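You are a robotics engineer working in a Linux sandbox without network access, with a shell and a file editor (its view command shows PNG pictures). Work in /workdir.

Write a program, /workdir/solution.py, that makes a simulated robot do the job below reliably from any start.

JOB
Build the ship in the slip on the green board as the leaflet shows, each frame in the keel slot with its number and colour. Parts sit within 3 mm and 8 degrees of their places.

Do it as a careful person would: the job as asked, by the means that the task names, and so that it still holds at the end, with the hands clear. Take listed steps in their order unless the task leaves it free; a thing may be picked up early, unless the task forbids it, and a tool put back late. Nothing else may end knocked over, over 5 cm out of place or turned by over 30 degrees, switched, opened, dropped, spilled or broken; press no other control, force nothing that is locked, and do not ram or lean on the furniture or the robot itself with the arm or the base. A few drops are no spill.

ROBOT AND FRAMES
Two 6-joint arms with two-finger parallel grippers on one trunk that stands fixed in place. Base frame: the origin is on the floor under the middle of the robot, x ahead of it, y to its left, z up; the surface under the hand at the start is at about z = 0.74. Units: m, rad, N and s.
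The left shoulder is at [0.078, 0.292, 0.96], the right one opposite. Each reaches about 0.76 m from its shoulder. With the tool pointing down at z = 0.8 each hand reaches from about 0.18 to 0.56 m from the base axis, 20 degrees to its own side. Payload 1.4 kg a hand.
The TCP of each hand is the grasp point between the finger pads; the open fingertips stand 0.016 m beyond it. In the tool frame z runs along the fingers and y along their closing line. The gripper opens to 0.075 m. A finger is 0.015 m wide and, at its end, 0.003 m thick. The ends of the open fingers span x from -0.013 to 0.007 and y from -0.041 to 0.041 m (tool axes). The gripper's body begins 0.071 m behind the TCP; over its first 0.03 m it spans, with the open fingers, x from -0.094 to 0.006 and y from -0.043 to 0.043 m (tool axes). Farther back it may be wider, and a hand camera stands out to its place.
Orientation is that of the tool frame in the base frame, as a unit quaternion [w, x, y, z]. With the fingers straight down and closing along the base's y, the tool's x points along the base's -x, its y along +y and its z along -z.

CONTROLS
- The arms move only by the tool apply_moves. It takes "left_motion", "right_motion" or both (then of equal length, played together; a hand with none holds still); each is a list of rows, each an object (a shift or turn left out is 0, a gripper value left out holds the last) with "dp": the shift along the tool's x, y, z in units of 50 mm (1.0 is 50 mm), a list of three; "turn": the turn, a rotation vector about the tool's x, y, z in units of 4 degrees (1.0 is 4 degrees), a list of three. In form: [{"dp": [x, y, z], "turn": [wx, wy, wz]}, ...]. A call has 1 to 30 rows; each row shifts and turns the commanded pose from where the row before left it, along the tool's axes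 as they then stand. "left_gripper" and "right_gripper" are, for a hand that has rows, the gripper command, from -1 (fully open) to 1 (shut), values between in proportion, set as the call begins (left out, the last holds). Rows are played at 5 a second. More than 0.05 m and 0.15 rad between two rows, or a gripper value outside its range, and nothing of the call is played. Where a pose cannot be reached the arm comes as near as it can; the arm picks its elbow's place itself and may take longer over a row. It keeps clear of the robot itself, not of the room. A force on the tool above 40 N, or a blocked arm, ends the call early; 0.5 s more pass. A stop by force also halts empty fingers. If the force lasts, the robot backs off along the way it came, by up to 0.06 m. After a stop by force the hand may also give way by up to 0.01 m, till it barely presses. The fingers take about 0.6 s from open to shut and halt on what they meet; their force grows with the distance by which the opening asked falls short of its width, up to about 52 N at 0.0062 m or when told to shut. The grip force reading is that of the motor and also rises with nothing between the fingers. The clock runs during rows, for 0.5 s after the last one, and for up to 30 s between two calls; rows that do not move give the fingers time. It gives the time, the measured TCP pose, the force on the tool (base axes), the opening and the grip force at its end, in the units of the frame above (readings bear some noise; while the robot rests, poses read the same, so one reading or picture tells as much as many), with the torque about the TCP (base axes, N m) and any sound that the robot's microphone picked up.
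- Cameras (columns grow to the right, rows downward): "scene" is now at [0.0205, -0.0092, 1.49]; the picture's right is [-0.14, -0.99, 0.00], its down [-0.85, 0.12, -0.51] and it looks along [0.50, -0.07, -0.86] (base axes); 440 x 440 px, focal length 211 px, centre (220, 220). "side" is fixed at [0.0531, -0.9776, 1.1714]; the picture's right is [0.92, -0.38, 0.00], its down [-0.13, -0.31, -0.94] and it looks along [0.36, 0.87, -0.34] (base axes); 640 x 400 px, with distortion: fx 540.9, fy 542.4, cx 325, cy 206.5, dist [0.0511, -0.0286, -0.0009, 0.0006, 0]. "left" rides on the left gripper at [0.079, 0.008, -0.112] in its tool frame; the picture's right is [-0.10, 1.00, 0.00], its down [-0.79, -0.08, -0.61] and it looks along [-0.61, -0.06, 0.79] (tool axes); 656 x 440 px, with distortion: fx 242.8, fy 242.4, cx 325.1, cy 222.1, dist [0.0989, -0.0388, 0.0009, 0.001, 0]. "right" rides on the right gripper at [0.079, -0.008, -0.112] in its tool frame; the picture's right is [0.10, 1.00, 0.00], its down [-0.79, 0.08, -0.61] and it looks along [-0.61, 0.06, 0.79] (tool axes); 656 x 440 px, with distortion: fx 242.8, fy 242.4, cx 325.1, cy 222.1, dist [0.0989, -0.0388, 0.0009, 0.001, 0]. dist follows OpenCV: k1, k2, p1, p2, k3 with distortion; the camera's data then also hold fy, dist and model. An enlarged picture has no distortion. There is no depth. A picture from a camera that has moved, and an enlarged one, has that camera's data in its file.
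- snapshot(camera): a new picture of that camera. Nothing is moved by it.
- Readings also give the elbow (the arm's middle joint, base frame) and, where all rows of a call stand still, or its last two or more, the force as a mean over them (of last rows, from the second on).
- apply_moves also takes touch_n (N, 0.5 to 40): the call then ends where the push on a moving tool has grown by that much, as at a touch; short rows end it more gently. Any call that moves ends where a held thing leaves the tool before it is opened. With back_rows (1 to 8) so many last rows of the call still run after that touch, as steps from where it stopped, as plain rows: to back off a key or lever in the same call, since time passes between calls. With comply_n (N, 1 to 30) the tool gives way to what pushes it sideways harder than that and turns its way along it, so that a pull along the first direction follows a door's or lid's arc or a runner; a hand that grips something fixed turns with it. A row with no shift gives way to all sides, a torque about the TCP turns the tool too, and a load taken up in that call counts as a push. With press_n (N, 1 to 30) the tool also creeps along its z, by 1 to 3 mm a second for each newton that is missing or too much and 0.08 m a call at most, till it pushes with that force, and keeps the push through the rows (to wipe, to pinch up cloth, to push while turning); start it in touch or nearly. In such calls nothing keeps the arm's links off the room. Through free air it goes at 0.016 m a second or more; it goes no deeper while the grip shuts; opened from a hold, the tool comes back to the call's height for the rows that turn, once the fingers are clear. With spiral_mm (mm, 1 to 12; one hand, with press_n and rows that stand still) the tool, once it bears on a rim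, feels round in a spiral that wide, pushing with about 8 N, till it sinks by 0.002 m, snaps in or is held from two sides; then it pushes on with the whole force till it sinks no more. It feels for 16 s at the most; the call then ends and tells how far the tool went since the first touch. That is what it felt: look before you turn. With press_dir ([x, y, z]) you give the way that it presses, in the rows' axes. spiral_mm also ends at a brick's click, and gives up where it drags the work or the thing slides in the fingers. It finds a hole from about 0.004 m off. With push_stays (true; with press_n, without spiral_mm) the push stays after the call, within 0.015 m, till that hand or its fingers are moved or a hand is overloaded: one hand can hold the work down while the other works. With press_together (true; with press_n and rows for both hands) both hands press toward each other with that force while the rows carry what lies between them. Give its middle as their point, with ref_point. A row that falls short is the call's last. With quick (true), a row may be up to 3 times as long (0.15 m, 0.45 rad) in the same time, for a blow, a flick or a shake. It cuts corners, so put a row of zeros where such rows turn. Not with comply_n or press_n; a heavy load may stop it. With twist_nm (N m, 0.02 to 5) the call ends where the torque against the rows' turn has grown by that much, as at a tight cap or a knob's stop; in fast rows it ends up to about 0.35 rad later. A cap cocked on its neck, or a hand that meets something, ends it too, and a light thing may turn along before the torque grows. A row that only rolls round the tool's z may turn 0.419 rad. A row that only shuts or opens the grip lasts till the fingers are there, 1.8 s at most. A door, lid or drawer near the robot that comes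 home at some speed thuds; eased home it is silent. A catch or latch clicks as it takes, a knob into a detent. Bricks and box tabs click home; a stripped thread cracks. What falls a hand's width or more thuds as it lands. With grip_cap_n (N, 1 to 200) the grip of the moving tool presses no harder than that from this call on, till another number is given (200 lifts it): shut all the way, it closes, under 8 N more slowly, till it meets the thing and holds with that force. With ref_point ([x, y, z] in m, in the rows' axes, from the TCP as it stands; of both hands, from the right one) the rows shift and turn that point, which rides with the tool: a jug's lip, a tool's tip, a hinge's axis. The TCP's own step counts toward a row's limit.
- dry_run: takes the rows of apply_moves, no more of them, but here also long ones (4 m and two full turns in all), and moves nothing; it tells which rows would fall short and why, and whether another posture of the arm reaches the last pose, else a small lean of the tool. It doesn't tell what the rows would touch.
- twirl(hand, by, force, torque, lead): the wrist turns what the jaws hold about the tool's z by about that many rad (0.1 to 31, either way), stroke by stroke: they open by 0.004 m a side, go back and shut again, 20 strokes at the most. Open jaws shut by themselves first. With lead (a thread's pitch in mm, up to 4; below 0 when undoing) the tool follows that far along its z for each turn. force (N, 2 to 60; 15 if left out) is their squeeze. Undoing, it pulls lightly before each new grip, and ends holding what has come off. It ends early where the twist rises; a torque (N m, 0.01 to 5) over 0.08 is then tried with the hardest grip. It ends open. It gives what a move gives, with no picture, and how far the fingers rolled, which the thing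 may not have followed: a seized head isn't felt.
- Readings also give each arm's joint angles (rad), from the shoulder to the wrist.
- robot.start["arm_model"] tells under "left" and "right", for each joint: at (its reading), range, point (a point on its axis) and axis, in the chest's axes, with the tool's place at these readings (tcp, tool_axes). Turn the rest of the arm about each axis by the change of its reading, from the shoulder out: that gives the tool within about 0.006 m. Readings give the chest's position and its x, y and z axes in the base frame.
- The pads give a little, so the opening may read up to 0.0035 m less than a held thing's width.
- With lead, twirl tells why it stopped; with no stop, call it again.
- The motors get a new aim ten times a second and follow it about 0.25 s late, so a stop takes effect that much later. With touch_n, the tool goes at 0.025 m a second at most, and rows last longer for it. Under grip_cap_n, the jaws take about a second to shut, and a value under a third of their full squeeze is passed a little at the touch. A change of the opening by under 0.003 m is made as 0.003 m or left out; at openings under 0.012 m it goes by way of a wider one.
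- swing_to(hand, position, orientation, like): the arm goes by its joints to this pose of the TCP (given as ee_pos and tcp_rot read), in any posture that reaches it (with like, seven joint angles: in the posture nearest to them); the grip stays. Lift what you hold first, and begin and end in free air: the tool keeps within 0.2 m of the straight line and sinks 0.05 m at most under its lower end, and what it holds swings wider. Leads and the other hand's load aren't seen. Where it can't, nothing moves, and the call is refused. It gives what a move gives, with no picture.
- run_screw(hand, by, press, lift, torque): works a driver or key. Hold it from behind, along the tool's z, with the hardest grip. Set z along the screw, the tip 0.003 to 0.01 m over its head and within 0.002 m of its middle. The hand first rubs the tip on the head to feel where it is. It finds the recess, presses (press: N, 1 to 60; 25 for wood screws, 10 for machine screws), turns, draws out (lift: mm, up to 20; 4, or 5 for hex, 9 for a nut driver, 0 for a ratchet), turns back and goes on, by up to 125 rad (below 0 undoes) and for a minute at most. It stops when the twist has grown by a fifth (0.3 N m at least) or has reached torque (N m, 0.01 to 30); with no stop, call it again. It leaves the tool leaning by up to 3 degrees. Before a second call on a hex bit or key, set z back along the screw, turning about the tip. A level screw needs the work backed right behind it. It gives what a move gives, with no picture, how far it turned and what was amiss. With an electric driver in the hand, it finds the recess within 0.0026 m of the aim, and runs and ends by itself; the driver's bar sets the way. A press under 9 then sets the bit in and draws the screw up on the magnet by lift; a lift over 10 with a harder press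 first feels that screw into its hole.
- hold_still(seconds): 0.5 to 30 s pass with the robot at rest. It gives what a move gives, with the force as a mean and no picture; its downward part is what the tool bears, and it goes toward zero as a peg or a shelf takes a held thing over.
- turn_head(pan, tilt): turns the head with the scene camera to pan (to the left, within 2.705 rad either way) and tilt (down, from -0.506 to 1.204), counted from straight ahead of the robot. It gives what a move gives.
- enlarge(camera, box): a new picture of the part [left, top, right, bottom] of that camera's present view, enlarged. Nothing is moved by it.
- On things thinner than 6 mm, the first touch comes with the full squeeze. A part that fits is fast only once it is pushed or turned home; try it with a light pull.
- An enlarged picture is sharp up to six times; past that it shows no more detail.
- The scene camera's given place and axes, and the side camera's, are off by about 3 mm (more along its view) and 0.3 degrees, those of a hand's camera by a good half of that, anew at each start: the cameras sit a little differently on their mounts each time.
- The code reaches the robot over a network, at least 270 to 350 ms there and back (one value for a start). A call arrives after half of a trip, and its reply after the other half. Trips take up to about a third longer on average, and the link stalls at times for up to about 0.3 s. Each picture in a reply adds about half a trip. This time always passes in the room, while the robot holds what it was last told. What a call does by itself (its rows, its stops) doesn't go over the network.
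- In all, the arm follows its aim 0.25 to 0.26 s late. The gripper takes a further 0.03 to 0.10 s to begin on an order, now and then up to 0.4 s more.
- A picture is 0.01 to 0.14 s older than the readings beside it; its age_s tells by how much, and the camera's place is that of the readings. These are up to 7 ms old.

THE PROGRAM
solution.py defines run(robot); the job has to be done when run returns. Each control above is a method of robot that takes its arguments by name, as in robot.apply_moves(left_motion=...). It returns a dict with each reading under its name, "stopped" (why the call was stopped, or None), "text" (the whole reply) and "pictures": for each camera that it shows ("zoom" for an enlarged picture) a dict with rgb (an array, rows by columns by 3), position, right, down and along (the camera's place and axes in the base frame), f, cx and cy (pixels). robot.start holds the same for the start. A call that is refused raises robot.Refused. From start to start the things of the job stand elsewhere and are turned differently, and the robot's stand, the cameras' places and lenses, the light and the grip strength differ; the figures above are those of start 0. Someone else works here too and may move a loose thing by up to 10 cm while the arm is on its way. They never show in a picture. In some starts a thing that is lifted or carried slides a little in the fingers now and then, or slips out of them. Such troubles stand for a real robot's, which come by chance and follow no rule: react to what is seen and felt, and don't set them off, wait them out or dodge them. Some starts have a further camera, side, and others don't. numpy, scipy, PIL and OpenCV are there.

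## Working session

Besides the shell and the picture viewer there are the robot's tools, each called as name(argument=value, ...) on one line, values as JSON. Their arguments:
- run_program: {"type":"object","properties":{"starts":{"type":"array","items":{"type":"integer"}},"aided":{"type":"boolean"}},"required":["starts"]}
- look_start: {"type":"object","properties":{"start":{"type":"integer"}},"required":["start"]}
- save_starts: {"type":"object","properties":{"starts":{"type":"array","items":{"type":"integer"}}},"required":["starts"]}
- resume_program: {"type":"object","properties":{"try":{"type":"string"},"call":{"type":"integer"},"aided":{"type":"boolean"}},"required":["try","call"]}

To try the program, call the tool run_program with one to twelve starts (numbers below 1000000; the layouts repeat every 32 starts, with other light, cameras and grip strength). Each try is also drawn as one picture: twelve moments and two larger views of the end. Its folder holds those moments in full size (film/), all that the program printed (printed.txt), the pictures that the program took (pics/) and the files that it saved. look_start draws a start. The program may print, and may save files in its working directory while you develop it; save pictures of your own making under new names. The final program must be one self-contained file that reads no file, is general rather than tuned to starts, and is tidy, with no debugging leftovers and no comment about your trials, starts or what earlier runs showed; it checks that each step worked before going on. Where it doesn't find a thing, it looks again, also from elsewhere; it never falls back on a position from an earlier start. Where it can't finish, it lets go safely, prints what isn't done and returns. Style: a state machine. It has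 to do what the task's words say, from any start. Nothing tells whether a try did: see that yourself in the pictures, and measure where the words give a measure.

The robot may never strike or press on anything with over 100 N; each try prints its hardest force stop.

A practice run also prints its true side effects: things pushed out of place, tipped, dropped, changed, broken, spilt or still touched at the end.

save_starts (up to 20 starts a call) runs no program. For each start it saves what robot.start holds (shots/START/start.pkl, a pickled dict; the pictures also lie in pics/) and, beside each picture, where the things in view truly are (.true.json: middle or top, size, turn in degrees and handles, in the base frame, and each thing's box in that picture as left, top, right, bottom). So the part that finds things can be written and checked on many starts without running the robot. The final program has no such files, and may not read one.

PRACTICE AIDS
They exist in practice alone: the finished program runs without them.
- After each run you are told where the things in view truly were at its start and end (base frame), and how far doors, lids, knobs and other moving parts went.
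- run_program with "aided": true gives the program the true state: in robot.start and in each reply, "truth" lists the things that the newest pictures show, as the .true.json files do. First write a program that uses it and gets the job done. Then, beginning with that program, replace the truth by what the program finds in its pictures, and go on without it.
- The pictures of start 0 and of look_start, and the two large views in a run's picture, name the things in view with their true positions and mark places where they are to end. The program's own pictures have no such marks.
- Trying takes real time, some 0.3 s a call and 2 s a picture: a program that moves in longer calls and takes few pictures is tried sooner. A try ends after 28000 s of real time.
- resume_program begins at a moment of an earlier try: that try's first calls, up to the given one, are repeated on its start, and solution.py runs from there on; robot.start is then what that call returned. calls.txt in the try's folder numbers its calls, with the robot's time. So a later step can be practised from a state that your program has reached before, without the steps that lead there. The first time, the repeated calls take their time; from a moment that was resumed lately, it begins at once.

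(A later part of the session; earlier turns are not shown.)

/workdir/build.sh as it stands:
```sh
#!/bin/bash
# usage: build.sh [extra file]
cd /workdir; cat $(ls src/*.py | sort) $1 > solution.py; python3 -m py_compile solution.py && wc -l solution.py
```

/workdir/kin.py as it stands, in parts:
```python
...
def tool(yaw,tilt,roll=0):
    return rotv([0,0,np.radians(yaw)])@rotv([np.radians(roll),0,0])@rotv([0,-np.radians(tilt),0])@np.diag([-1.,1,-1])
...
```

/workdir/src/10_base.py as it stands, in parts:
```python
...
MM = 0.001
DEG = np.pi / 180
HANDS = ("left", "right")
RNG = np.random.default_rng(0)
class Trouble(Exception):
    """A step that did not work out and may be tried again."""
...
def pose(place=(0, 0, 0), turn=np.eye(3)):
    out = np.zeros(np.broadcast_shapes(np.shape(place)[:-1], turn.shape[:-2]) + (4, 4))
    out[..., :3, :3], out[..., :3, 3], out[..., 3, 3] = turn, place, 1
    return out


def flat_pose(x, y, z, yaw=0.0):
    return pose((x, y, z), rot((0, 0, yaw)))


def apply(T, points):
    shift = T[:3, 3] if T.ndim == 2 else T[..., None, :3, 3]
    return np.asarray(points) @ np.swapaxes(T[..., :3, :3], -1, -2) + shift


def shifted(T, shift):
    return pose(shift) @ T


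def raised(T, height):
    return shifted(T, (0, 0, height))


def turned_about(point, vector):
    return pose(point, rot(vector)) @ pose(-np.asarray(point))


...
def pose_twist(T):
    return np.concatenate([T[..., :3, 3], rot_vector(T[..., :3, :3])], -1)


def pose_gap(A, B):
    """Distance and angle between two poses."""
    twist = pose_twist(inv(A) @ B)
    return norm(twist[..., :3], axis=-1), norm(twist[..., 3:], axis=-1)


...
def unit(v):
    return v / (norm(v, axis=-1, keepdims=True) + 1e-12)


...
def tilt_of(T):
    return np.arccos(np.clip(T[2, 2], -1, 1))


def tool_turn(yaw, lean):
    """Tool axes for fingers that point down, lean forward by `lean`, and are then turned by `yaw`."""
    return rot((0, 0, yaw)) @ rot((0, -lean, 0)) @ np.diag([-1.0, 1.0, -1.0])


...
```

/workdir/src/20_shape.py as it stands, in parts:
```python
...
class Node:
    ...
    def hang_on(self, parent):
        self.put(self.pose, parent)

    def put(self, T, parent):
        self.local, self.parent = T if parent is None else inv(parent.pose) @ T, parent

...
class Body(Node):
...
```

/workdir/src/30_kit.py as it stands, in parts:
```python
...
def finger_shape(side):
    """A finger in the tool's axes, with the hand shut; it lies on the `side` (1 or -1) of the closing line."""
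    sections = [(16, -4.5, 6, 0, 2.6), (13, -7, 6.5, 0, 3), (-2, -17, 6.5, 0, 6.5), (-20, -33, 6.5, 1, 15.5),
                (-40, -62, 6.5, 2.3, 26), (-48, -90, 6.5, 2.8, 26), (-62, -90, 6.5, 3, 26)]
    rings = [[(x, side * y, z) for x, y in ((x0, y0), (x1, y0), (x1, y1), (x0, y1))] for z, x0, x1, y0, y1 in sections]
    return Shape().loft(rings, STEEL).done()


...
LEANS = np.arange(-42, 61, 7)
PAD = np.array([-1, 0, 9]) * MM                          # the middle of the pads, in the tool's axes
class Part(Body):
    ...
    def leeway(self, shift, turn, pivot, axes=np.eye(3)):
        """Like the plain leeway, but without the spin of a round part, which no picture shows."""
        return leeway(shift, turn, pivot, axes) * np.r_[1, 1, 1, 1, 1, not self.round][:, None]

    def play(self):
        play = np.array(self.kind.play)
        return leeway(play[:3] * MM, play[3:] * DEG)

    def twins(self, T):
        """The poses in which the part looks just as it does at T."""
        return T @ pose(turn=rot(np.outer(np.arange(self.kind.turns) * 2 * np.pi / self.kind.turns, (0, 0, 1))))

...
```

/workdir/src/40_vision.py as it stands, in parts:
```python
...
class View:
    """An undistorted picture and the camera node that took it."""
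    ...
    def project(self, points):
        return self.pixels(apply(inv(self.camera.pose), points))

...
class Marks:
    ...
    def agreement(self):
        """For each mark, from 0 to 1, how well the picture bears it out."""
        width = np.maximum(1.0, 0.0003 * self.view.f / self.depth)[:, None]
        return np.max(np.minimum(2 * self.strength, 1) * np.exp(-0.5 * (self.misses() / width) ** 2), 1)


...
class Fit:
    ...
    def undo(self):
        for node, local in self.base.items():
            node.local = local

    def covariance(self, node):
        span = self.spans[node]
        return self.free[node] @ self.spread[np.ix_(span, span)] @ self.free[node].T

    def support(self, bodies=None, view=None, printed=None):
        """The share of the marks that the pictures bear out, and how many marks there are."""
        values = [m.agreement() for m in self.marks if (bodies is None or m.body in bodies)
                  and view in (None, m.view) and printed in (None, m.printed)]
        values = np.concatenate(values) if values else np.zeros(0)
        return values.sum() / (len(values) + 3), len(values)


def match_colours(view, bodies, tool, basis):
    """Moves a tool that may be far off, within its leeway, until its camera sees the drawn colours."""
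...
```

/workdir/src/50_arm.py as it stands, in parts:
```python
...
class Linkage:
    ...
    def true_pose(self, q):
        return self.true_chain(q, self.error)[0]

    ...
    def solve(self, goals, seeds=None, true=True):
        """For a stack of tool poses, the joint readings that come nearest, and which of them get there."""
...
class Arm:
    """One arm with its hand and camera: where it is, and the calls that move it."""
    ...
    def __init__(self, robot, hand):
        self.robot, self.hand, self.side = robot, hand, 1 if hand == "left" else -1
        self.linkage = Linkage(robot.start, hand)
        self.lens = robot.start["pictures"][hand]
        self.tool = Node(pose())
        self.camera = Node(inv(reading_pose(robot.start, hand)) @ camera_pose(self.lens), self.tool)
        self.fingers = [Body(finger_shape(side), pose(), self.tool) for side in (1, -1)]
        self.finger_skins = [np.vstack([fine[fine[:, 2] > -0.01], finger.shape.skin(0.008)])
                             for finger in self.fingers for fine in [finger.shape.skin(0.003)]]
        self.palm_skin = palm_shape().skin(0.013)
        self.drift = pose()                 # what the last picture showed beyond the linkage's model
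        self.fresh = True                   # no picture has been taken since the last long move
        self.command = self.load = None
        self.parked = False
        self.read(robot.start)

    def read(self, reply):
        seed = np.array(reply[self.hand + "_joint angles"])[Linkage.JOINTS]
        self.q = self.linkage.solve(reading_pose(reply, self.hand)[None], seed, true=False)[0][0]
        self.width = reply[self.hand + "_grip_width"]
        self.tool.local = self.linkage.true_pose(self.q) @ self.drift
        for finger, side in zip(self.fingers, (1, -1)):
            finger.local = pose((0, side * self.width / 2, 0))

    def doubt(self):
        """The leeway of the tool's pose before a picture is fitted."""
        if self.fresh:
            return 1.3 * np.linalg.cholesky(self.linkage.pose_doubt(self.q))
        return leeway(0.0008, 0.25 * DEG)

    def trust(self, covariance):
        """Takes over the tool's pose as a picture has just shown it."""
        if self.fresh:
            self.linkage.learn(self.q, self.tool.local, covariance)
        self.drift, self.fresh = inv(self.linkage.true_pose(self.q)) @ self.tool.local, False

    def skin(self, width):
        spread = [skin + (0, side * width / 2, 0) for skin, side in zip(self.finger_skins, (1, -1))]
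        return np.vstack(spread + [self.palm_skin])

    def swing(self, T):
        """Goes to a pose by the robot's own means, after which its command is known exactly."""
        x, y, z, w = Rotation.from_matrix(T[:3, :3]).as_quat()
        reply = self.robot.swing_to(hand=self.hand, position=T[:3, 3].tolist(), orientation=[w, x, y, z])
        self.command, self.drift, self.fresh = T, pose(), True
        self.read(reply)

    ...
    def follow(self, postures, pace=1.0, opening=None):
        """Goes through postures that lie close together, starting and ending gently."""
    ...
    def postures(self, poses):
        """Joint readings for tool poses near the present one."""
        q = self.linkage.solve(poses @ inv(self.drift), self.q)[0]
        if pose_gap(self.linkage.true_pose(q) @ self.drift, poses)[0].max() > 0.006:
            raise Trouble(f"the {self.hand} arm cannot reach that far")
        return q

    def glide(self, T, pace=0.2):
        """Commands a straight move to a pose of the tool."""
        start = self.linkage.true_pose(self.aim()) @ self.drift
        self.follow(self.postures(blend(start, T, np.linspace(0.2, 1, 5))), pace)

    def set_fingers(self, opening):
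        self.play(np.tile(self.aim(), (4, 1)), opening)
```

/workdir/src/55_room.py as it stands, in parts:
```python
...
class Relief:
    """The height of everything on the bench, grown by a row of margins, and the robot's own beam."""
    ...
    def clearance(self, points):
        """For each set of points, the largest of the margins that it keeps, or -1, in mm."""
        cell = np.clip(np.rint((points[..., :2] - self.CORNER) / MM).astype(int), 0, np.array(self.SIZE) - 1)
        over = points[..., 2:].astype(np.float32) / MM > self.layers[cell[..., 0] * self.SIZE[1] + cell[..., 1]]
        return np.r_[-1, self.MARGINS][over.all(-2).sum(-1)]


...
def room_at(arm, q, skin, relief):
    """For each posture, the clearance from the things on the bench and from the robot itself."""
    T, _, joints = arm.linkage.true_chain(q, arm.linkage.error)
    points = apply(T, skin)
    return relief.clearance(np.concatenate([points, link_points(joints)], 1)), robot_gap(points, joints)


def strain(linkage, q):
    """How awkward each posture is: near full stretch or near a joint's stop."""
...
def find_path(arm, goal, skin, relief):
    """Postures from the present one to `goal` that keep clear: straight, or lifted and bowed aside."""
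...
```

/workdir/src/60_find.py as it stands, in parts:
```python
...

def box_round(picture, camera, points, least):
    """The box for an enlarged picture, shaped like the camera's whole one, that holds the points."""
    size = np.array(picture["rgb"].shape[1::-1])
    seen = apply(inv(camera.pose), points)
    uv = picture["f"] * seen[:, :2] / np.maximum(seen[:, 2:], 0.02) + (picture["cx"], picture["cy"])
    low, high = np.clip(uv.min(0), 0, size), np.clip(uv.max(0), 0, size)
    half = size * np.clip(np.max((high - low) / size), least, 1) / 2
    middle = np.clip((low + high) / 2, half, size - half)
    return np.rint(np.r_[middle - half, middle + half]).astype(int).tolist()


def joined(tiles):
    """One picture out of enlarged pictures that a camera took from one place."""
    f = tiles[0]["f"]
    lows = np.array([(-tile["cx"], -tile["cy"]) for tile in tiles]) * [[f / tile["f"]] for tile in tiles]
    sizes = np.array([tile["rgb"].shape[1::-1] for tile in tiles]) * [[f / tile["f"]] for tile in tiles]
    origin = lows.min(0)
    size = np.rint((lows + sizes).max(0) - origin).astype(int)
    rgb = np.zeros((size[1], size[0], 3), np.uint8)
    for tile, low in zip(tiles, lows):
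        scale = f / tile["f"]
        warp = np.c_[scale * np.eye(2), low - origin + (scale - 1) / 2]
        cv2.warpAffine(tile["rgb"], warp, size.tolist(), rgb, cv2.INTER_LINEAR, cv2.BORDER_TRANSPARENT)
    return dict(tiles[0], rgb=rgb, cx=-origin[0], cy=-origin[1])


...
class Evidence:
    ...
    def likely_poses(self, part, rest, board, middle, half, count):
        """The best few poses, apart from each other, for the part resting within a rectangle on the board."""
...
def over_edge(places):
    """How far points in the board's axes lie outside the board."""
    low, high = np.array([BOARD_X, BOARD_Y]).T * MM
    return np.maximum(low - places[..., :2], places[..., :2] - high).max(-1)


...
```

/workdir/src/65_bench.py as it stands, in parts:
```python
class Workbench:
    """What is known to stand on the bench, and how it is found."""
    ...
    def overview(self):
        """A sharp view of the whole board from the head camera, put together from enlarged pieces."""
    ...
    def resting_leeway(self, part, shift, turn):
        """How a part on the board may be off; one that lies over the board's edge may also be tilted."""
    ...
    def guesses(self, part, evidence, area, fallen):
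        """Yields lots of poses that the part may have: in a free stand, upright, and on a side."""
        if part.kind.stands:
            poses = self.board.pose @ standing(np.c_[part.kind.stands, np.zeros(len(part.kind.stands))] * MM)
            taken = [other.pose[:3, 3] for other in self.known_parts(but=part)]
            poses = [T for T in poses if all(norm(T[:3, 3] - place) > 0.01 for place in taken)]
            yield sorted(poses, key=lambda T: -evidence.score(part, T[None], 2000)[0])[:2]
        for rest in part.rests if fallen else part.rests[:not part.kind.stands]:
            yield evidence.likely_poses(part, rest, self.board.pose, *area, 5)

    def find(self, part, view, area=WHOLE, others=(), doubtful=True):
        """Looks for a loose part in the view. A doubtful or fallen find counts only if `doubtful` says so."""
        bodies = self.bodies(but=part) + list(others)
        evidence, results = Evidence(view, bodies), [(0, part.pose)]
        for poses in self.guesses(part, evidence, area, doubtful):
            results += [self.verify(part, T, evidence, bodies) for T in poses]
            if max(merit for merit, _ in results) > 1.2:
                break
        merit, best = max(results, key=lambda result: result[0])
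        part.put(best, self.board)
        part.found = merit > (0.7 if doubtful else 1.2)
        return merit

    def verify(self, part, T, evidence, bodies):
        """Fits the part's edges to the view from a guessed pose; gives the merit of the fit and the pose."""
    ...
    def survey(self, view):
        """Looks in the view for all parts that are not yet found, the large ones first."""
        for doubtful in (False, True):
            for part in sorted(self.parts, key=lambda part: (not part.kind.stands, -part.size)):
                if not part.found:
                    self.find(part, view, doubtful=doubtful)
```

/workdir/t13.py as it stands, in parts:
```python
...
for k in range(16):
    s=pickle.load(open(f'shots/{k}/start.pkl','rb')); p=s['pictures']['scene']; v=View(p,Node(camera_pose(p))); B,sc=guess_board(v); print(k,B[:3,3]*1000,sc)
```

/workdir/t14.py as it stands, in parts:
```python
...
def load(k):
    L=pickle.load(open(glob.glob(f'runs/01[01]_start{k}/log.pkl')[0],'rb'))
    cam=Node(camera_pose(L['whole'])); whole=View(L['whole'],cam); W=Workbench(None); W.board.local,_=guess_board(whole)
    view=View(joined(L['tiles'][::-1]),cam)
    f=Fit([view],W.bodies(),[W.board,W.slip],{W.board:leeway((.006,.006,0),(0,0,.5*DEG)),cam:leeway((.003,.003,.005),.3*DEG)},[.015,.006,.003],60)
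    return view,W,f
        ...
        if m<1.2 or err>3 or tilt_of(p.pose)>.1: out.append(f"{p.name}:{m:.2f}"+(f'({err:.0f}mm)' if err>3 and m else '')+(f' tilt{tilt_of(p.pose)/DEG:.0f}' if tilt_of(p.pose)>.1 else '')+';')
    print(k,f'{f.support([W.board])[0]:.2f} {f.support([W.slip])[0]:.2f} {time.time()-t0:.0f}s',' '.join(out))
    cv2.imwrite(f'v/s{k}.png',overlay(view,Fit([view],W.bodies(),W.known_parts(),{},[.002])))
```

```bash
cd /workdir && python3 - <<'E'
s=open('src/30_kit.py').read()
s=s.replace('''    sections = [(16, -4.5, 6, 0, 2.6), (13, -7, 6.5, 0, 3), (-2, -17, 6.5, 0, 6.5), (-20, -33, 6.5, 1, 15.5),
                (-40, -62, 6.5, 2.3, 26), (-48, -90, 6.5, 2.8, 26), (-62, -90, 6.5, 3, 26)]''','''    sections = [(15.8, -4.5, 6, 0, 1.4), (13.5, -7, 6.5, 0, 2.05), (-2, -17, 6.5, 0, 4.8), (-11.5, -25, 6.5, 0, 6.45),
                (-20, -33, 6.5, 1, 10), (-40, -62, 6.5, 2.3, 18.4), (-48, -90, 6.5, 2.8, 22), (-62, -90, 6.5, 3, 26)]''')
open('src/30_kit.py','w').write(s)

s=open('src/65_bench.py').read()
s=s.replace('''        for poses in self.guesses(part, evidence, area, doubtful):
            results += [self.verify(part, T, evidence, bodies) for T in poses]
            if max(merit for merit, _ in results) > 1.2:
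                break
''','''        for odds, poses in self.guesses(part, evidence, area, doubtful):
            results += [(odds * merit, T) for merit, T in (self.verify(part, T, evidence, bodies) for T in poses)]
            if max(merit for merit, _ in results) > 1.2:
                break
''')
s=s.replace('''"""Yields lots of poses that the part may have: in a free stand, upright, and on a side."""''','''"""Yields lots of poses that the part may have, with their odds: in a stand, upright, and on a side."""''')
s=s.replace("yield sorted(poses, key","yield 1.35, sorted(poses, key").replace("yield evidence.likely_poses(","yield 1 - 0.1 * tilt_of(rest), evidence.likely_poses(")
open('src/65_bench.py','w').write(s)

s=open('src/60_find.py').read()
a=s.index("def box_round"); b=s.index("def joined")
s=s[:a]+s[b:]
open('src/60_find.py','w').write(s)

s=open('src/50_arm.py').read()
s=s.replace('''        self.command = self.load = None
        self.parked = False
''','''        self.lead = np.zeros(3)             # how far the command has to run ahead of the soft joints
        self.command = None
        self.parked = self.calibrated = False
''')
s=s.replace('''    def swing(self, T):''','''    def view(self, points=None):
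        """A picture from the hand's camera: the whole one, or an enlarged part that holds the points."""
        size = np.array(self.lens["rgb"].shape[1::-1])
        low, high = np.zeros(2), size
        if points is not None:
            seen = apply(inv(self.camera.pose), points)
            uv = self.lens["f"] * seen[:, :2] / np.maximum(seen[:, 2:], 0.02) + (self.lens["cx"], self.lens["cy"])
            low, high = np.clip(uv.min(0) - 12, 0, size), np.clip(uv.max(0) + 12, 0, size)
        half = size * np.clip(np.max((high - low) / size), 0.3, 1) / 2
        middle = np.clip((low + high) / 2, half, size - half)
        box = np.rint(np.r_[middle - half, middle + half]).astype(int).tolist()
        return View(self.robot.enlarge(camera=self.hand, box=box)["pictures"]["zoom"], self.camera)

    def swing(self, T):''')
s=s.replace('''    def set_fingers(self''','''    def travel(self, path, pace, opening=None):
        """A long move, after which nothing that the last picture showed holds any more."""
        self.drift, self.fresh, self.lead = pose(), True, np.zeros(3)
        self.follow(path[1:], pace, opening)

    def steer(self, T, tolerance, tries=3, pace=0.2):
        """Moves to a pose nearby, and makes up for what the soft joints fall short."""
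        for _ in range(tries):
            self.glide(shifted(T, self.lead), pace)
            miss = (T - self.tool.pose)[:3, 3]
            self.lead = np.clip(self.lead + 0.6 * miss, -0.007, 0.007)
            if norm(miss) < tolerance:
                return

    def circle(self, T, radius):
        """Commands a level spiral round a pose, out to the radius and back in."""
        radii = radius * np.r_[np.linspace(0.25, 1, 16), np.linspace(1, 0, 8), 0]
        angles = np.arange(len(radii)) * 2 * np.pi / 6.5 + RNG.uniform(0, 2 * np.pi)
        self.play(self.postures(shifted(T, radii[:, None] * np.c_[np.cos(angles), np.sin(angles), 0 * angles])))

    def set_fingers(self''')
open('src/50_arm.py','w').write(s)
E
cat > src/70_plan.py <<'E'

# ----------------------------------------------------------------------------- grips and places

Place = namedtuple("Place", "host local gates")         # a pose on a host, and the heights on the way down to it
Plan = namedtuple("Plan", "cost arm grip width place")
SET_DOWN_GATES = [(6, 6), (0, 0)]
SPARE = 0.010                                           # the fingers open this much wider than the part
TIGHTNESS = [-1, 0, 1, 2, 3, 5, 8, 12], [np.inf, np.inf, 9, 5, 2.5, 1, 0.3, 0]


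def tightness(room):
    return np.array(TIGHTNESS[1] + [0])[np.searchsorted(TIGHTNESS[0], room)]


def tool_costs(arm, tools, skin, relief, lift):
    """How bad each tool pose is for the arm, which has to come down to it from `lift` higher."""
    costs = np.full(len(tools), np.inf)
    which = np.flatnonzero(tools[:, 2, 2] < -0.3)
    seeds = None
    for height in (0, lift):
        if len(which):
            q, reached = arm.linkage.solve(raised(tools[which], height), seeds)
            cost = np.where(reached, strain(arm.linkage, q) / 2, np.inf)
            which, seeds, cost = which[cost < np.inf], q[cost < np.inf], cost[cost < np.inf]
        if len(which):
            room, gap = room_at(arm, seeds, skin, relief)
            cost += tightness(room) + np.where(gap < 8, np.inf, np.maximum(30 - gap, 0) / 8)
            costs[which] = cost + (costs[which] if height else 0)
    costs[np.setdiff1d(np.arange(len(tools)), which)] = np.inf
    return costs


def grip_costs(arm, part, T, relief, wanted):
    """How bad each of the wanted grips is for the arm with the part at T."""
    costs = np.full(part.grips.shape[:3], np.inf)
    for width in np.unique(part.widths):
        chosen = wanted & (part.widths == width)[:, None]
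        costs[chosen] = tool_costs(arm, T @ part.grips[chosen], arm.skin(width + SPARE), relief, 0.04)
    return costs


def own_costs(arm, part, board):
    """How bad each grip is in itself: by its lean and its spot, and by the room that the part leaves the hand."""
    T = raised(board, 0.2)
    relief = Relief(board, [Body(part.shape, T)])
    room = np.stack([relief.clearance(apply(T @ part.grips[:, k], arm.skin(width + SPARE)))
                     for k, width in enumerate(part.widths)], 1)
    spots = norm(part.spots - part.spots[0], axis=1)[:, None, None] / 0.03
    return tightness(room) / 2 + ((LEANS - part.kind.lean) / 20) ** 2 + spots


def best_pairing(part, pick, place, upright):
    """The cheapest grip for taking the part and putting it down: its cost, its index, and the twin it ends as."""
    turns = part.kind.turns if upright else 1
    step = len(part.widths) // turns
    totals = np.stack([pick + np.roll(place, -twin * step, 1) for twin in range(turns)])
    twin, *index = np.unravel_index(np.argmin(totals), totals.shape)
    return totals.min(), tuple(index), twin


def free_spots(bench, part, relief, near):
    """Yields poses where the part can rest on the board as it now does, the nearest to `near` first."""
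    rest = min(part.rests, key=lambda rest: norm(rest[2, :3] - part.pose[2, :3]))
    spots = np.array(list(itertools.product(np.arange(-0.19, 0.12, 0.015), np.arange(-0.4, 0.4, 0.015))))
    spots = spots[np.argsort(norm(apply(bench.board.pose, np.c_[spots, np.zeros(len(spots))])[:, :2] - near, axis=1))]
    taken = {}
    for spot, yaw in itertools.product(spots, np.array([0, 45, -45, 90, -90, 135, -135, 180]) * DEG):
        local = flat_pose(*spot, 0, yaw) @ rest
        if over_edge(apply(local, part.shape.corners)).max() > -0.003:
            continue
        if all(norm(spot - other) > 0.04 for other in taken.setdefault(yaw, [])):
            if relief.clearance(apply(raised(bench.board.pose @ local, 0.013), part.skin)) >= 12:
                taken[yaw].append(spot)
                yield local


def make_plan(bench, arms, part):
    """The arm and the grip that bring the part to its seat, or else to a spot from where another grip can."""
    relief, own = bench.relief(but=part), own_costs(arms[0], part, bench.board.pose)
    picks = {arm: own + grip_costs(arm, part, part.pose, relief, own < np.inf) for arm in arms}
    seats = {arm: grip_costs(arm, part, part.host.pose @ part.seat, relief, own < np.inf) for arm in arms}
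    plans = []
    for arm in arms:
        cost, index, twin = best_pairing(part, picks[arm], seats[arm], True)
        place = Place(part.host, part.twins(part.seat)[twin], part.kind.gates)
        plans.append(Plan(cost + 0.7 * arm.parked, arm, part.grips[index], part.widths[index[1]], place))
    first, second = (min(arms, key=lambda arm: (costs[arm] + own).min()) for costs in (picks, seats))
    bound = picks[first].min() + (seats[second] + own).min() + 9
    near = (0.34, 0.12 * (first.side + second.side))
    for local in itertools.islice(free_spots(bench, part, relief, near), 60):
        if min(plan.cost for plan in plans) <= bound + 2:
            break
        between = {arm: grip_costs(arm, part, bench.board.pose @ local, relief, own < np.inf) for arm in {first, second}}
        cost, index, _ = best_pairing(part, picks[first], between[first], False)
        onward = best_pairing(part, own + between[second], seats[second], True)[0]
        plans.append(Plan(cost + onward + 9, first, part.grips[index], part.widths[index[1]],
                          Place(bench.board, local, SET_DOWN_GATES)))
    plan = min(plans, key=lambda plan: plan.cost)
    if plan.cost == np.inf:
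        raise Trouble(f"no grip brings the {part.name} to its place")
    return plan

E
cat > t18.py <<'E'
from t14 import *
class R: pass
for k in map(int,sys.argv[1:]):
    view,W,f=load(k); W.survey(view); r=R(); r.start=pickle.load(open(f'shots/{k}/start.pkl','rb')); arms=[Arm(r,h) for h in HANDS]; out=[]; t0=time.time()
    for p in W.parts:
        s=p.name.replace('frame ','f')+':'
        try:
            for n in range(3):
                pl=make_plan(W,arms,p); T=p.pose@pl.grip; D=pl.place.host.pose@pl.place.local@pl.grip
                lean=np.degrees(np.arcsin(-pl.grip[2,0]))
                s+=f"{pl.arm.hand[0].upper()}{pl.cost:.0f}/{lean:.0f}"
                p.put(pl.place.host.pose@pl.place.local,pl.place.host)
                if pl.place.host is p.host: break
                s+='>'
        except Trouble as e: s+='FAIL'; p.put(p.host.pose@p.seat,p.host)
        p.found=True; out.append(s)
    print(k,f'{time.time()-t0:.0f}s',' '.join(out),flush=True)
E
(python3 t18.py 0 1 2 3 4 5 6 7 > v/o1.txt 2>&1 & python3 t18.py 8 9 10 11 12 13 14 15 > v/o2.txt 2>&1; wait; cat v/o1.txt v/o2.txt)
```

```text
0 6s keel:R1/7 f1:L2/28 f2:L2/28 f3:L2/28 f4:L2/28 f5:L3/28 f6:L3/42 f7:L8/42 f8:L6/56 f9:R4/49 aft deck:R8/28 fore deck:R2/7 deckhouse:R4/21 grating:R4/7 far cask:R6/21 near cask:L6/28 capstan:R2/-0 aft mast:R2/28 fore mast:R2/21
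1 6s keel:R3/28 f1:L2/35 f2:L2/28 f3:L2/28 f4:L2/28 f5:L2/35 f6:L2/42 f7:L3/42 f8:L4/49 f9:L6/56 aft deck:R14/49 fore deck:R3/-7 deckhouse:R6/42 grating:R5/-14 far cask:R6/35 near cask:R5/21 capstan:R3/-0 aft mast:R3/35 fore mast:R3/28
2 6s keel:R3/21 f1:L2/35 f2:L2/28 f3:L2/35 f4:L2/35 f5:L3/42 f6:L4/49 f7:L5/56 f8:L12/28>R2/28 f9:R6/56 aft deck:R6/28 fore deck:R2/-0 deckhouse:L6/35 grating:R4/-7 far cask:FAIL near cask:FAIL capstan:R2/-0 aft mast:R3/35 fore mast:R2/28
3 8s keel:R3/21 f1:L2/35 f2:L2/35 f3:L2/35 f4:L2/35 f5:L3/42 f6:L4/49 f7:L5/56 f8:L12/28>R2/28 f9:R6/56 aft deck:R18/28>R4/28 fore deck:R2/-0 deckhouse:R5/35 grating:R4/-7 far cask:R6/28 near cask:L10/42 capstan:R4/21 aft mast:R3/35 fore mast:R3/28
4 7s keel:R1/7 f1:L2/28 f2:L2/35 f3:R2/28 f4:L3/35 f5:L7/42 f6:R4/49 f7:R4/35 f8:L13/14>R3/14 f9:R3/42 aft deck:R19/42>R2/7 fore deck:R2/7 deckhouse:R3/21 grating:R4/-0 far cask:R5/14 near cask:R4/7 capstan:R2/-0 aft mast:R2/21 fore mast:R2/21
5 6s keel:R1/7 f1:L2/28 f2:L2/28 f3:R2/28 f4:L3/35 f5:L7/42 f6:R4/49 f7:R4/28 f8:L13/14>R3/14 f9:R3/42 aft deck:R17/35>R2/7 fore deck:R2/7 deckhouse:R3/14 grating:R4/7 far cask:R6/35 near cask:L6/35 capstan:R3/-0 aft mast:R2/21 fore mast:R2/21
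6 5s keel:R2/14 f1:L2/28 f2:L2/28 f3:L2/28 f4:L2/28 f5:L2/28 f6:L2/35 f7:L3/28 f8:L3/42 f9:L5/49 aft deck:R10/35 fore deck:R2/7 deckhouse:L3/21 grating:R4/7 far cask:L6/35 near cask:R8/-14 capstan:R3/-0 aft mast:R3/28 fore mast:R2/21
7 9s keel:R3/7 f1:L4/7 f2:L2/28 f3:L4/7 f4:L2/28 f5:L7/14 f6:L2/28 f7:L15/7>R3/14 f8:L5/35 f9:R3/28 aft deck:R2/7 fore deck:R2/7 deckhouse:FAIL grating:R7/-21 far cask:R4/-7 near cask:L4/14 capstan:R11/7 aft mast:R1/14 fore mast:R1/7
8 7s keel:R1/7 f1:L4/21 f2:L2/28 f3:R4/21 f4:L2/35 f5:L13/7>R2/28 f6:R3/42 f7:R6/28 f8:L13/14>R3/14 f9:R3/35 aft deck:R2/14 fore deck:R2/7 deckhouse:R7/-21 grating:R4/-0 far cask:R4/7 near cask:L6/28 capstan:R3/-0 aft mast:R1/14 fore mast:R1/14
9 7s keel:R1/7 f1:L5/21 f2:L2/35 f3:R3/14 f4:L4/35 f5:L15/7>R4/21 f6:R2/28 f7:R4/21 f8:R4/49 f9:R3/35 aft deck:R7/-21 fore deck:R2/7 deckhouse:R6/-7 grating:R4/-0 far cask:R4/7 near cask:R4/7 capstan:R3/-0 aft mast:R1/14 fore mast:R1/14
10 6s keel:L2/21 f1:L2/28 f2:L2/28 f3:L2/28 f4:L2/28 f5:L2/28 f6:L2/28 f7:L2/28 f8:L2/35 f9:L3/42 aft deck:R8/28 fore deck:R2/7 deckhouse:L9/49 grating:R7/21 far cask:L8/-7 near cask:L4/7 capstan:R4/21 aft mast:R3/35 fore mast:R2/28
11 9s keel:R2/21 f1:L2/35 f2:L2/28 f3:L2/35 f4:L2/35 f5:L3/42 f6:L3/49 f7:L5/56 f8:L12/28>R2/28 f9:L13/28>R2/28 aft deck:R19/28>R5/-14 fore deck:R2/-0 deckhouse:R6/35 grating:R4/-7 far cask:R5/28 near cask:FAIL capstan:R3/-0 aft mast:R3/35 fore mast:R2/28
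12 7s keel:R1/7 f1:L4/21 f2:L2/28 f3:R4/21 f4:L2/35 f5:L13/7>R2/28 f6:R3/42 f7:R6/28 f8:L13/14>R3/14 f9:R3/35 aft deck:R3/7 fore deck:R2/7 deckhouse:R2/7 grating:R8/-28 far cask:R4/7 near cask:R9/21 capstan:R3/-0 aft mast:R1/14 fore mast:R1/14
13 6s keel:R3/28 f1:L2/35 f2:L2/28 f3:L2/28 f4:L2/28 f5:L2/35 f6:L2/42 f7:L3/42 f8:L4/49 f9:L6/56 aft deck:R18/28>R4/28 fore deck:R3/-7 deckhouse:R8/42 grating:R6/-7 far cask:R6/35 near cask:R5/21 capstan:R4/-0 aft mast:R3/35 fore mast:R3/28
14 14s keel:L4/28 f1:L2/35 f2:L2/28 f3:L2/28 f4:L2/28 f5:L2/28 f6:L2/28 f7:L2/35 f8:L3/42 f9:L4/49 aft deck:R21/28>L7/28 fore deck:R3/21 deckhouse:L3/21 grating:R8/-21 far cask:L6/28 near cask:FAIL capstan:R4/21 aft mast:R4/42 fore mast:R3/35
15 6s keel:R1/7 f1:L2/28 f2:L2/28 f3:L2/28 f4:L2/28 f5:L3/28 f6:L3/42 f7:L8/42 f8:L5/56 f9:R5/49 aft deck:R5/28 fore deck:R2/7 deckhouse:R3/21 grating:R5/-7 far cask:R5/14 near cask:R4/14 capstan:R3/-0 aft mast:R2/28 fore mast:R2/21
```

```bash
cd /workdir && python3 - <<'E'
s=open('src/70_plan.py').read()
s=s.replace('''def make_plan(bench, arms, part):
    """The arm and the grip that bring the part to its seat, or else to a spot from where another grip can."""''','''def hemmed_in(bench, arms):
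    """A loose part that the growing ship would put out of reach, if there is one."""
    finals = {bench.slip: bench.slip.pose}
    for index, part in enumerate(bench.parts):
        if part.found and not part.seated and not part.kind.stands:
            ship = [Body(other.shape, finals[other]) for other in bench.parts[:index]]
            later = Relief(bench.board.pose, bench.landmarks + ship + [p for p in bench.parts[index + 1:] if p.found])
            own = own_costs(arms[0], part, bench.board.pose)
            then, now = (min((own + grip_costs(arm, part, part.pose, relief, own < np.inf)).min() for arm in arms)
                         for relief in (later, bench.relief(but=part)))
            if then > now + 4:
                return part
        finals[part] = finals[part.host] @ part.seat
    return None


def make_plan(bench, arms, part, aside=False):
    """The arm and the grip that bring the part to its seat, or else to a spot from where another grip can."""''')
s=s.replace("    plans = []\n    for arm in arms:\n","    plans = [Plan(np.inf, *[None] * 4)]\n    for arm in arms * (not aside):\n")
open('src/70_plan.py','w').write(s)
E
cat > src/80_build.py <<'E'

# ----------------------------------------------------------------------------- the state machine

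class Builder:
    """Builds the ship. Each state is a method that does one step, checks it, and returns the next state."""
    MOST_FAILURES = 7

    def __init__(self, robot):
        self.robot = robot
        self.bench = Workbench(robot)
        self.arms = [Arm(robot, hand) for hand in HANDS]
        self.arm = self.part = self.plan = None
        self.anchor = None                  # the held part's pose in the hand; None while the hand is empty
        self.fetched = []                   # parts that were brought into reach ahead of their turn
        self.mishaps = 0

    def run(self):
        state = self.prepare
        while state:
            try:
                state = state()
            except (Trouble, self.robot.Refused) as trouble:
                print(f"{state.__name__}: {trouble}")
                self.mishaps += 1
                state = self.recover if self.mishaps < 60 else None
        missing = [part.name for part in self.bench.parts if not part.seated]
        print("Not done: " + ", ".join(missing) if missing else "The ship is built.")

    # --- states

    def prepare(self):
        for arm in self.arms:
            arm.swing(arm.park_pose())
            arm.set_fingers(Arm.FULL_OPENING)
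            arm.parked = True
        return self.survey

    def survey(self):
        self.park(self.arms)
        self.bench.survey(self.bench.overview())
        return self.choose

    def choose(self):
        waiting = [part for part in self.bench.parts if not part.seated]
        if not waiting or waiting[0].failures >= self.MOST_FAILURES:
            return self.finish
        early = hemmed_in(self.bench, self.arms) if len(waiting) == len(self.bench.parts) else None
        early = None if early in self.fetched else early
        self.part = early or waiting[0]
        if not self.part.found:
            return self.seek
        self.plan = make_plan(self.bench, self.arms, self.part, aside=bool(early))
        self.arm = self.plan.arm
        self.park([arm for arm in self.arms if arm is not self.arm])
        return self.approach if self.arm.calibrated else self.calibrate

    def calibrate(self):
        """Learns from a few looks at the board where the hand and its camera truly are."""
        arm, bench = self.arm, self.bench
        for x, y, z, yaw, lean in [(0.3, 0.14, 0.96, 0, 5), (0.32, 0.2, 0.92, -50, 5), (0.34, 0.02, 0.92, 35, 20)]:
            y = arm.side * y + 0.5 * bench.board.pose[1, 3]
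            self.go(arm, pose((x, y, z), tool_turn(arm.side * yaw * DEG, lean * DEG)), Arm.FULL_OPENING)
            view, bodies = arm.view(), bench.bodies() + arm.fingers
            if not arm.calibrated:
                match_colours(view, bodies, arm.tool, arm.doubt())
            free = {arm.tool: leeway(0.004, 1 * DEG), arm.camera: leeway(0.0015, 0)}
            fit = Fit([view], bodies, bench.landmarks + arm.fingers, free, [0.01, 0.004, 0.002, 0.001], 60)
            if fit.support(bench.landmarks)[0] > 0.42:
                arm.trust(fit.covariance(arm.tool))
                arm.calibrated = True
            else:
                fit.undo()
        if not arm.calibrated:
            raise Trouble(f"the {arm.hand} camera does not make out the board")
        return self.choose

    def approach(self):
        """Goes to just over the part and finds it in the hand's camera."""
        part, plan = self.part, self.plan
        self.go(self.arm, self.hover(), plan.width + SPARE)
        before = part.pose
        if not self.look_at_loose(0.003):
            part.found = False
            return self.seek
        return self.grasp if pose_gap(before, part.pose)[0] < 0.008 else self.choose

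    def grasp(self):
        arm, part, plan = self.arm, self.part, self.plan
        arm.steer(self.hover(), 0.0015)
        arm.steer(part.pose @ plan.grip, 0.0015)
        if not self.look_at_loose(0.0015):
            part.found = False
            self.rise(0.04)
            return self.seek
        if pose_gap(arm.tool.pose, part.pose @ plan.grip)[0] > 0.002:
            arm.steer(part.pose @ plan.grip, 0.0012)
        arm.set_fingers(0)
        if not self.holds():
            raise Trouble(f"the fingers shut to {arm.width / MM:.1f} mm on the {part.name}")
        part.hang_on(arm.tool)
        self.anchor = part.local = squeezed(part, plan.grip)
        self.rise(0.03)
        self.look_at_load(2, with_place=False)
        self.anchor = part.local
        return self.carry

    def carry(self):
        lead = self.plan.place.gates[0]
        self.go(self.arm, raised(self.tool_at(lead), 0.012))
        self.look_at_load(1)
        return self.fit_in

    def fit_in(self):
        """Lines the part up over its place and lowers it, feeling round wherever it is held up."""
        arm, gates = self.arm, self.plan.place.gates
        for _ in range(4):
            arm.steer(self.tool_at(gates[0]), 0.0008, 3)
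            self.look_at_load(1)
            across, heights = self.offset(gates[0])
            if across < 0.0009 and heights.max() < 0.003:
                break
        for gate in gates[1:]:
            home = gate == gates[-1]
            for radius in (0, 0.003, 0.0045, 0.006):
                aim = shifted(self.tool_at(gate), arm.lead - (0, 0, 0.003 if home or radius else 0))
                arm.glide(aim, 0.1)
                if radius:
                    arm.circle(aim, radius)
                self.look_at_load(1)
                across, heights = self.offset(gate)
                if across < 0.002 and heights.max() < (0.0012 if home else 0.0025):
                    break
            else:
                raise Trouble(f"the {self.part.name} is held up {heights.max() / MM:.1f} mm over {gate}")
        return self.release

    def release(self):
        arm, part, place = self.arm, self.part, self.plan.place
        arm.glide(raised(arm.tool.pose, -0.0015))
        arm.set_fingers(self.plan.width + SPARE)
        part.hang_on(place.host)
        self.anchor = None
        self.rise(self.hover()[2, 3] - arm.tool.pose[2, 3])
        return self.check

    def check(self):
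        """Looks whether the part is where it was meant to be put."""
        part, place = self.part, self.plan.place
        part.local = place.local
        if not self.look_at_loose(0.0015):
            part.found = False
            return self.seek
        if place.host is part.host:
            misplaced = norm(apply(part.local, part.shape.corners) - apply(place.local, part.shape.corners), axis=1)
            shift, turn = pose_gap(part.local, place.local)
            if shift > 0.002 or turn > 6 * DEG:
                raise Trouble(f"the {part.name} sits {shift / MM:.1f} mm and {turn / DEG:.1f} degrees off")
            part.local, part.seated = inv(place.local) @ part.local, True
            part.local = part.seat @ (part.local if not part.round and part.kind.turns == 1 else pose())
        elif part is not next(part for part in self.bench.parts if not part.seated):
            self.fetched.append(part)
        return self.choose

    def seek(self):
        """Looks for a part that is not where it was thought to be."""
        part, arm = self.part, self.arm
        part.failures += 1
        if arm and not arm.parked:
            near = apply(inv(self.bench.board.pose), apply(part.pose, part.shape.middle))[:2], np.array([0.13, 0.13])
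            view = self.look(arm, {}, None).view
            self.bench.find(part, view, near, arm.fingers)
        return self.choose if part.found else self.survey

    def recover(self):
        """Brings the arm back under control after a step that went wrong."""
        if self.part:
            self.part.failures += 1
        if self.arm is None:
            return self.prepare
        arm = self.arm
        if self.anchor is not None and self.holds():
            self.rise(0.02)
            if self.part.failures < self.MOST_FAILURES:
                return self.carry
            return None
        if self.anchor is not None:
            self.part.hang_on(self.bench.board)
            self.part.found, self.anchor = False, None
        arm.set_fingers(self.plan.width + SPARE)
        self.rise(0.03)
        return self.choose

    def finish(self):
        self.park(self.arms)

    # --- moving

    def go(self, arm, T, opening=None):
        """Takes a clear way to a pose, with whatever the hand holds."""
        held = self.part if self.anchor is not None and arm is self.arm else None
        skin = arm.skin(max(arm.width, opening or 0))
        if held:
            skin = np.vstack([skin, apply(held.local, held.skin)])
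        goal = arm.linkage.solve(T[None])[0][0]
        if pose_gap(arm.linkage.true_pose(goal), T)[0] > 0.01:
            raise Trouble(f"the {arm.hand} arm cannot reach that far")
        arm.travel(find_path(arm, goal, skin, self.bench.relief(but=held)), 0.7 if held else 1, opening)

    def park(self, arms):
        for arm in arms:
            if not arm.parked:
                self.go(arm, arm.park_pose())
                arm.parked = True

    def rise(self, height):
        self.arm.glide(raised(self.arm.tool.pose, height + 0.003), 0.25)

    def hover(self):
        """The tool's pose straight over its grip on the part, with the fingertips clear of the part."""
        T = self.part.pose @ self.plan.grip
        top = apply(self.part.pose, self.part.skin)[:, 2].max()
        return raised(T, top + 0.015 - apply(T, (0, 0, 0.016))[2])

    def tool_at(self, gate):
        """The tool's pose that holds the part over its place, with its two ends at the gate's heights."""
        place = self.plan.place
        return place.host.pose @ place.local @ self.lifted(gate) @ inv(self.part.local)

    def ends(self):
        """The y of the part's leading and trailing end: the end on the camera's side leads."""
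        return np.array(self.part.kind.ends[::1 if self.plan.grip[1, 0] < 0 else -1]) * MM

    def lifted(self, gate):
        (lead, trail), heights = self.ends(), np.array(gate) * MM
        up = (self.plan.place.local[2, :3])
        slope = (heights[1] - heights[0]) / (trail - lead) if trail != lead else 0
        return pose(heights[0] * up) @ turned_about((0, lead, 0), (np.arcsin(slope), 0, 0))

    def offset(self, gate):
        """How far the part's ends are from where the gate wants them: sideways at most, and each in height."""
        place, ends = self.plan.place, np.outer(self.ends(), (0, 1, 0))
        gap = apply(self.part.pose, ends) - apply(place.host.pose @ place.local @ self.lifted(gate), ends)
        return norm(gap[:, :2], axis=1).max(), gap[:, 2]

    def holds(self):
        return max(self.plan.width - 0.007, 0.0008) < self.arm.width < self.plan.width + 0.003

    # --- looking

    def look(self, arm, subjects, points, reach=0.0, view=None):
        """Fits the tool, and the subjects within their leeway, to a picture from the hand's camera."""
        bench, view = self.bench, view or arm.view(points)
        steady = bench.landmarks + [part for part in bench.parts if part.seated]
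        watched = steady + [part for part in subjects if part not in steady]
        reach = max(reach, 0.008 if arm.fresh else 0.004)
        fit = Fit([view], bench.bodies() + arm.fingers, watched, {arm.tool: arm.doubt(), **subjects},
                  [reach, 0.003, 0.0015], 40)
        fit.view = view
        if fit.support(steady)[0] > 0.35:
            arm.trust(fit.covariance(arm.tool))
        return fit

    def look_at_loose(self, shift):
        """Whether the part is seen where it should be; its pose is set by what is seen."""
        part = self.part
        turn = np.clip(1.5 * shift / part.size, 1 * DEG, 5 * DEG)
        if part.parent is self.bench.board:
            basis = self.bench.resting_leeway(part, shift, turn)
        else:
            basis = part.leeway(shift, turn, part.shape.middle)
        points = np.vstack([apply(part.pose, part.skin), apply(self.arm.tool.pose, (0, 0, 0.016))])
        fit = self.look(self.arm, {part: basis}, points, 4 * shift)
        return fit.support([part])[0] > 0.35

    def look_at_load(self, slack, with_place=True):
        """Measures how the part lies in the hand and, if asked, where its place is."""
        arm, part, place = self.arm, self.part, self.plan.place
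        if not self.holds():
            raise Trouble(f"the {part.name} has left the hand")
        points, view = apply(part.pose, part.skin), None
        subjects = {}
        if with_place:
            points = np.vstack([points, apply(place.host.pose @ place.local, part.skin)])
            if isinstance(place.host, Part):
                place.host.local = place.host.seat
                subjects[place.host] = place.host.play()
        for scale in (slack, 8):
            part.local, hand = self.anchor, inv(self.anchor)
            basis = part.leeway(scale * np.array([0.6, 0.25, 0.6]) * MM, scale * np.array([0.4, 1, 0.6]) * DEG,
                                apply(hand, PAD), hand[:3, :3])
            fit = self.look(arm, {**subjects, part: basis}, points, scale * 0.002, view)
            if fit.support([part])[0] > 0.42:
                if np.abs(fit.x[fit.spans[part]]).max() * scale > 2:
                    self.anchor = part.local
                return
            view = fit.view
        part.local = self.anchor
        raise Trouble(f"the {part.name} is not seen in the hand")


def squeezed(part, grip):
    """The part's pose in the hand once the fingers have shut and brought it between them."""
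    spot, line = apply(grip, PAD), grip[:3, 1]
    if len(part.widths) > 4:
        line = unit(part.local[1, :3] * (1, 1, 0))
    T = turned_about(apply(part.local, spot), np.cross(part.local[:3, :3] @ line, (0, 1, 0))) @ part.local
    return shifted(T, (0, -apply(T, spot)[1], 0))


def run(robot):
    Builder(robot).run()
E
python3 - <<'E'
s=open('/workdir/src/50_arm.py').read()
s=s.replace('''    def skin(self, width):''','''    def park_pose(self):
        return pose((0.14, self.side * 0.6, 0.99), tool_turn(self.side * 75 * DEG, 15 * DEG))

    def skin(self, width):''')
open('/workdir/src/50_arm.py','w').write(s)
E
cat > dbg.py <<'E'


# ---- development instrumentation
import os, time, pickle, traceback
LIMIT = int(os.environ.get('X', 0)) or __LIMIT__
SKIP = __SKIP__
_log = open('log.txt', 'w', buffering=1)
_n = [0]
np.set_printoptions(precision=1, suppress=True, linewidth=250)
def L(*a): print(*a, file=_log)
def _overlay(view, fit):
    im = np.clip(view.rgb, 0, 255).astype(np.uint8)[:, :, ::-1].copy()
    for m in fit.marks:
        for p, a in zip(view.project(apply(m.body.pose, m.own)), m.agreement()):
            c = (0, 0, 255) if a < 0.4 else ((255, 255, 0) if m.printed else ((255, 0, 0) if m.body not in fit.free else (255, 0, 255)))
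            x, y = np.rint(p).astype(int); im[max(y, 0):y + 2, max(x, 0):x + 2] = c
    return im
class _Robot:
    def __init__(s, r): s.r, s.start, s.Refused, s.calls, s.last = r, r.start, r.Refused, 0, r.start
    def __getattr__(s, k):
        def f(**kw):
            s.calls += 1; out = getattr(s.r, k)(**kw)
            if k == 'apply_moves':
                s.last = out
                if out['stopped']: L('   STOP', out['stopped'])
            return out
        return f
def _wrap(B):
    global Fit
    F0 = Fit
    class Fit(F0):
        def __init__(s, views, bodies, watched, free, reaches, starts=24):
            super().__init__(views, bodies, watched, free, reaches, starts)
            arm = next((a for a in B.arms if a.tool in free), None)
            if arm:
                _n[0] += 1; cv2.imwrite(f'f{_n[0]:03d}.jpg', _overlay(views[0], s), [1, 85])
                t = pose_twist(inv(s.base[arm.tool]) @ arm.tool.local)
                txt = f'   f{_n[0]:03d} tool{t[:3] / MM}{t[3:] / DEG} lm {s.support(B.bench.landmarks)[0]:.2f}/{s.support(B.bench.landmarks)[1]}'
                for node in free:
                    if node is not arm.tool:
                        t = pose_twist(inv(s.base[node]) @ node.local); su = s.support([node] if node is not arm.camera else arm.fingers)
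                        txt += f' | {getattr(node, "name", "cam")} {su[0]:.2f}/{su[1]} {t[:3] / MM}{t[3:] / DEG}'
                L(txt)
    def state(name):
        f = getattr(B, name)
        def g():
            L(f'[{B.robot.calls} t={B.robot.last.get("time", 0):.0f} real={time.time() - t0:.0f}] {name} {B.part.name if B.part else ""}')
            if name == 'choose' and sum(p.seated for p in B.bench.parts) >= LIMIT: return B.finish
            try: out = f()
            except Exception as e: L('   EXC', repr(e)); raise
            if name == 'survey':
                L('   missing', [p.name for p in B.bench.parts if not p.found])
            if name == 'choose' and B.plan:
                p = B.plan; L(f'   plan {B.part.name} {p.arm.hand} cost {p.cost:.1f} spot {apply(p.grip, PAD) / MM} lean {np.degrees(np.arcsin(-p.grip[2, 0])):.0f} to {getattr(p.place.host, "name", "board/slip")} {p.place.local[:3, 3] / MM}')
            return out
        g.__name__ = name; setattr(B, name, g)
    t0 = time.time()
    for name in __STATES__: state(name)
    off0 = B.offset
    def offset(gate):
        a, h = off0(gate); pl = B.plan.place; D = pl.host.pose @ pl.local @ B.lifted(gate); t = pose_twist(inv(D) @ B.part.pose)
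        L(f'      gate {gate} across {a / MM:.1f} h {h / MM} off {t[:3] / MM}{t[3:] / DEG} lead {B.arm.lead / MM} cmd-tool {((B.arm.linkage.true_pose(B.arm.aim()) @ B.arm.drift) - B.arm.tool.pose)[:3, 3] / MM} F {np.array(B.robot.last[B.arm.hand + "_force"])} w {B.arm.width / MM:.1f}')
        return a, h
    B.offset = offset
def run(robot):
    if 'arm_model' not in robot.start or 'left' not in robot.start.get('pictures', {}):
        base = pickle.load(open('/workdir/shots/__START__/start.pkl', 'rb'))
        robot.start = {**base, **{k: v for k, v in robot.start.items() if k != 'pictures'}}
    B = Builder(_Robot(robot)); _wrap(B)
    for p in B.bench.parts[:SKIP]:
        p.local, p.parent, p.found, p.seated = p.seat, p.host, True, True
    try: B.run()
    except Exception: L(traceback.format_exc()); raise
E
cat > mk.sh <<'E'
#!/bin/bash
# mk.sh LIMIT [SKIP] [START]: dev build with instrumentation
cd /workdir
ST=$(python3 - <<'P'
import re
s=open('src/80_build.py').read(); a=s.index('# --- states'); b=s.index('# ---',a+10)
print(re.findall(r'def (\w+)\(self\)',s[a:b]))
P
)
sed "s/__LIMIT__/${1:-19}/; s/__SKIP__/${2:-0}/; s/__START__/${3:-0}/; s/__STATES__/$ST/" dbg.py > v/dbg_.py
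./build.sh v/dbg_.py
E
chmod +x mk.sh; ./mk.sh 3
```

```text
1854 solution.py
```

run_program(starts=[0])

```text
start 0: the program ran to its end; ended at 423 s after 231 calls; force stops 0; side effects: ship keel is still touched; picture: runs/012_start0/film.png
truly, at the start (base frame, m): plywood keel middle [0.33, -0.096, 0.783], turned -90.0 degrees; number one frame middle [0.37, 0.269, 0.773], turned -90.0 degrees; number two frame middle [0.51, 0.223, 0.773], turned -90.0 degrees; number three frame middle [0.37, 0.177, 0.773], turned -90.0 degrees; number four frame middle [0.51, 0.315, 0.773], turned -90.0 degrees; number five frame middle [0.37, 0.315, 0.773], turned -90.0 degrees; number six frame middle [0.51, 0.177, 0.773], turned -90.0 degrees; number seven frame middle [0.37, 0.223, 0.773], turned -90.0 degrees; number eight frame middle [0.51, 0.269, 0.773], turned -90.0 degrees; number nine frame middle [0.51, 0.131, 0.773], turned -90.0 degrees; aft deck middle [0.57, -0.399, 0.755], turned 16.0 degrees; fore deck middle [0.43, -0.398, 0.755], turned -90.0 degrees; white deckhouse middle [0.275, -0.192, 0.759], turned -112.0 degrees; cargo grating middle [0.391, -0.271, 0.755], turned 133.0 degrees; brass capstan middle [0.452, -0.504, 0.756], turned -150.0 degrees; water cask middle [0.4, 0.13, 0.755], turned 150.0 degrees
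truly, at the end (base frame, m): plywood keel middle [0.467, -0.102, 0.814], turned -90.0 degrees; number one frame middle [0.37, 0.269, 0.773], turned -90.0 degrees; number two frame middle [0.51, 0.223, 0.773], turned -90.0 degrees; number three frame middle [0.37, 0.177, 0.773], turned -90.0 degrees; number four frame middle [0.51, 0.315, 0.773], turned -90.0 degrees; number five frame middle [0.37, 0.315, 0.773], turned -90.0 degrees; number six frame middle [0.51, 0.177, 0.773], turned -90.0 degrees; number seven frame middle [0.37, 0.223, 0.773], turned -90.0 degrees; number eight frame middle [0.51, 0.269, 0.773], turned -90.0 degrees; number nine frame middle [0.51, 0.131, 0.773], turned -90.0 degrees; aft deck middle [0.57, -0.399, 0.755], turned 16.0 degrees; fore deck middle [0.43, -0.398, 0.755], turned -90.0 degrees; white deckhouse middle [0.275, -0.192, 0.759], turned -112.0 degrees; cargo grating middle [0.391, -0.271, 0.755], turned 133.0 degrees; brass capstan middle [0.452, -0.504, 0.756], turned -150.0 degrees; water cask middle [0.4, 0.13, 0.755], turned 150.0 degrees
fit_in: the keel is held up 1.9 mm over (0, 0)
fit_in: the keel is held up 1.8 mm over (0, 0)
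fit_in: the keel is held up 4.6 mm over (10, 24)
fit_in: the keel is held up 5.0 mm over (10, 24)
fit_in: the keel is held up 2.5 mm over (0, 0)
fit_in: the keel is held up 5.7 mm over (10, 24)
fit_in: the keel is held up 2.0 mm over (0, 0)
Not done: keel, frame 1, frame 2, frame 3, frame 4, frame 5, frame 6, frame 7, frame 8, frame 9, aft deck, fore deck, deckhouse, grating, far cask, near cask, capstan, aft mast, fore mast
```

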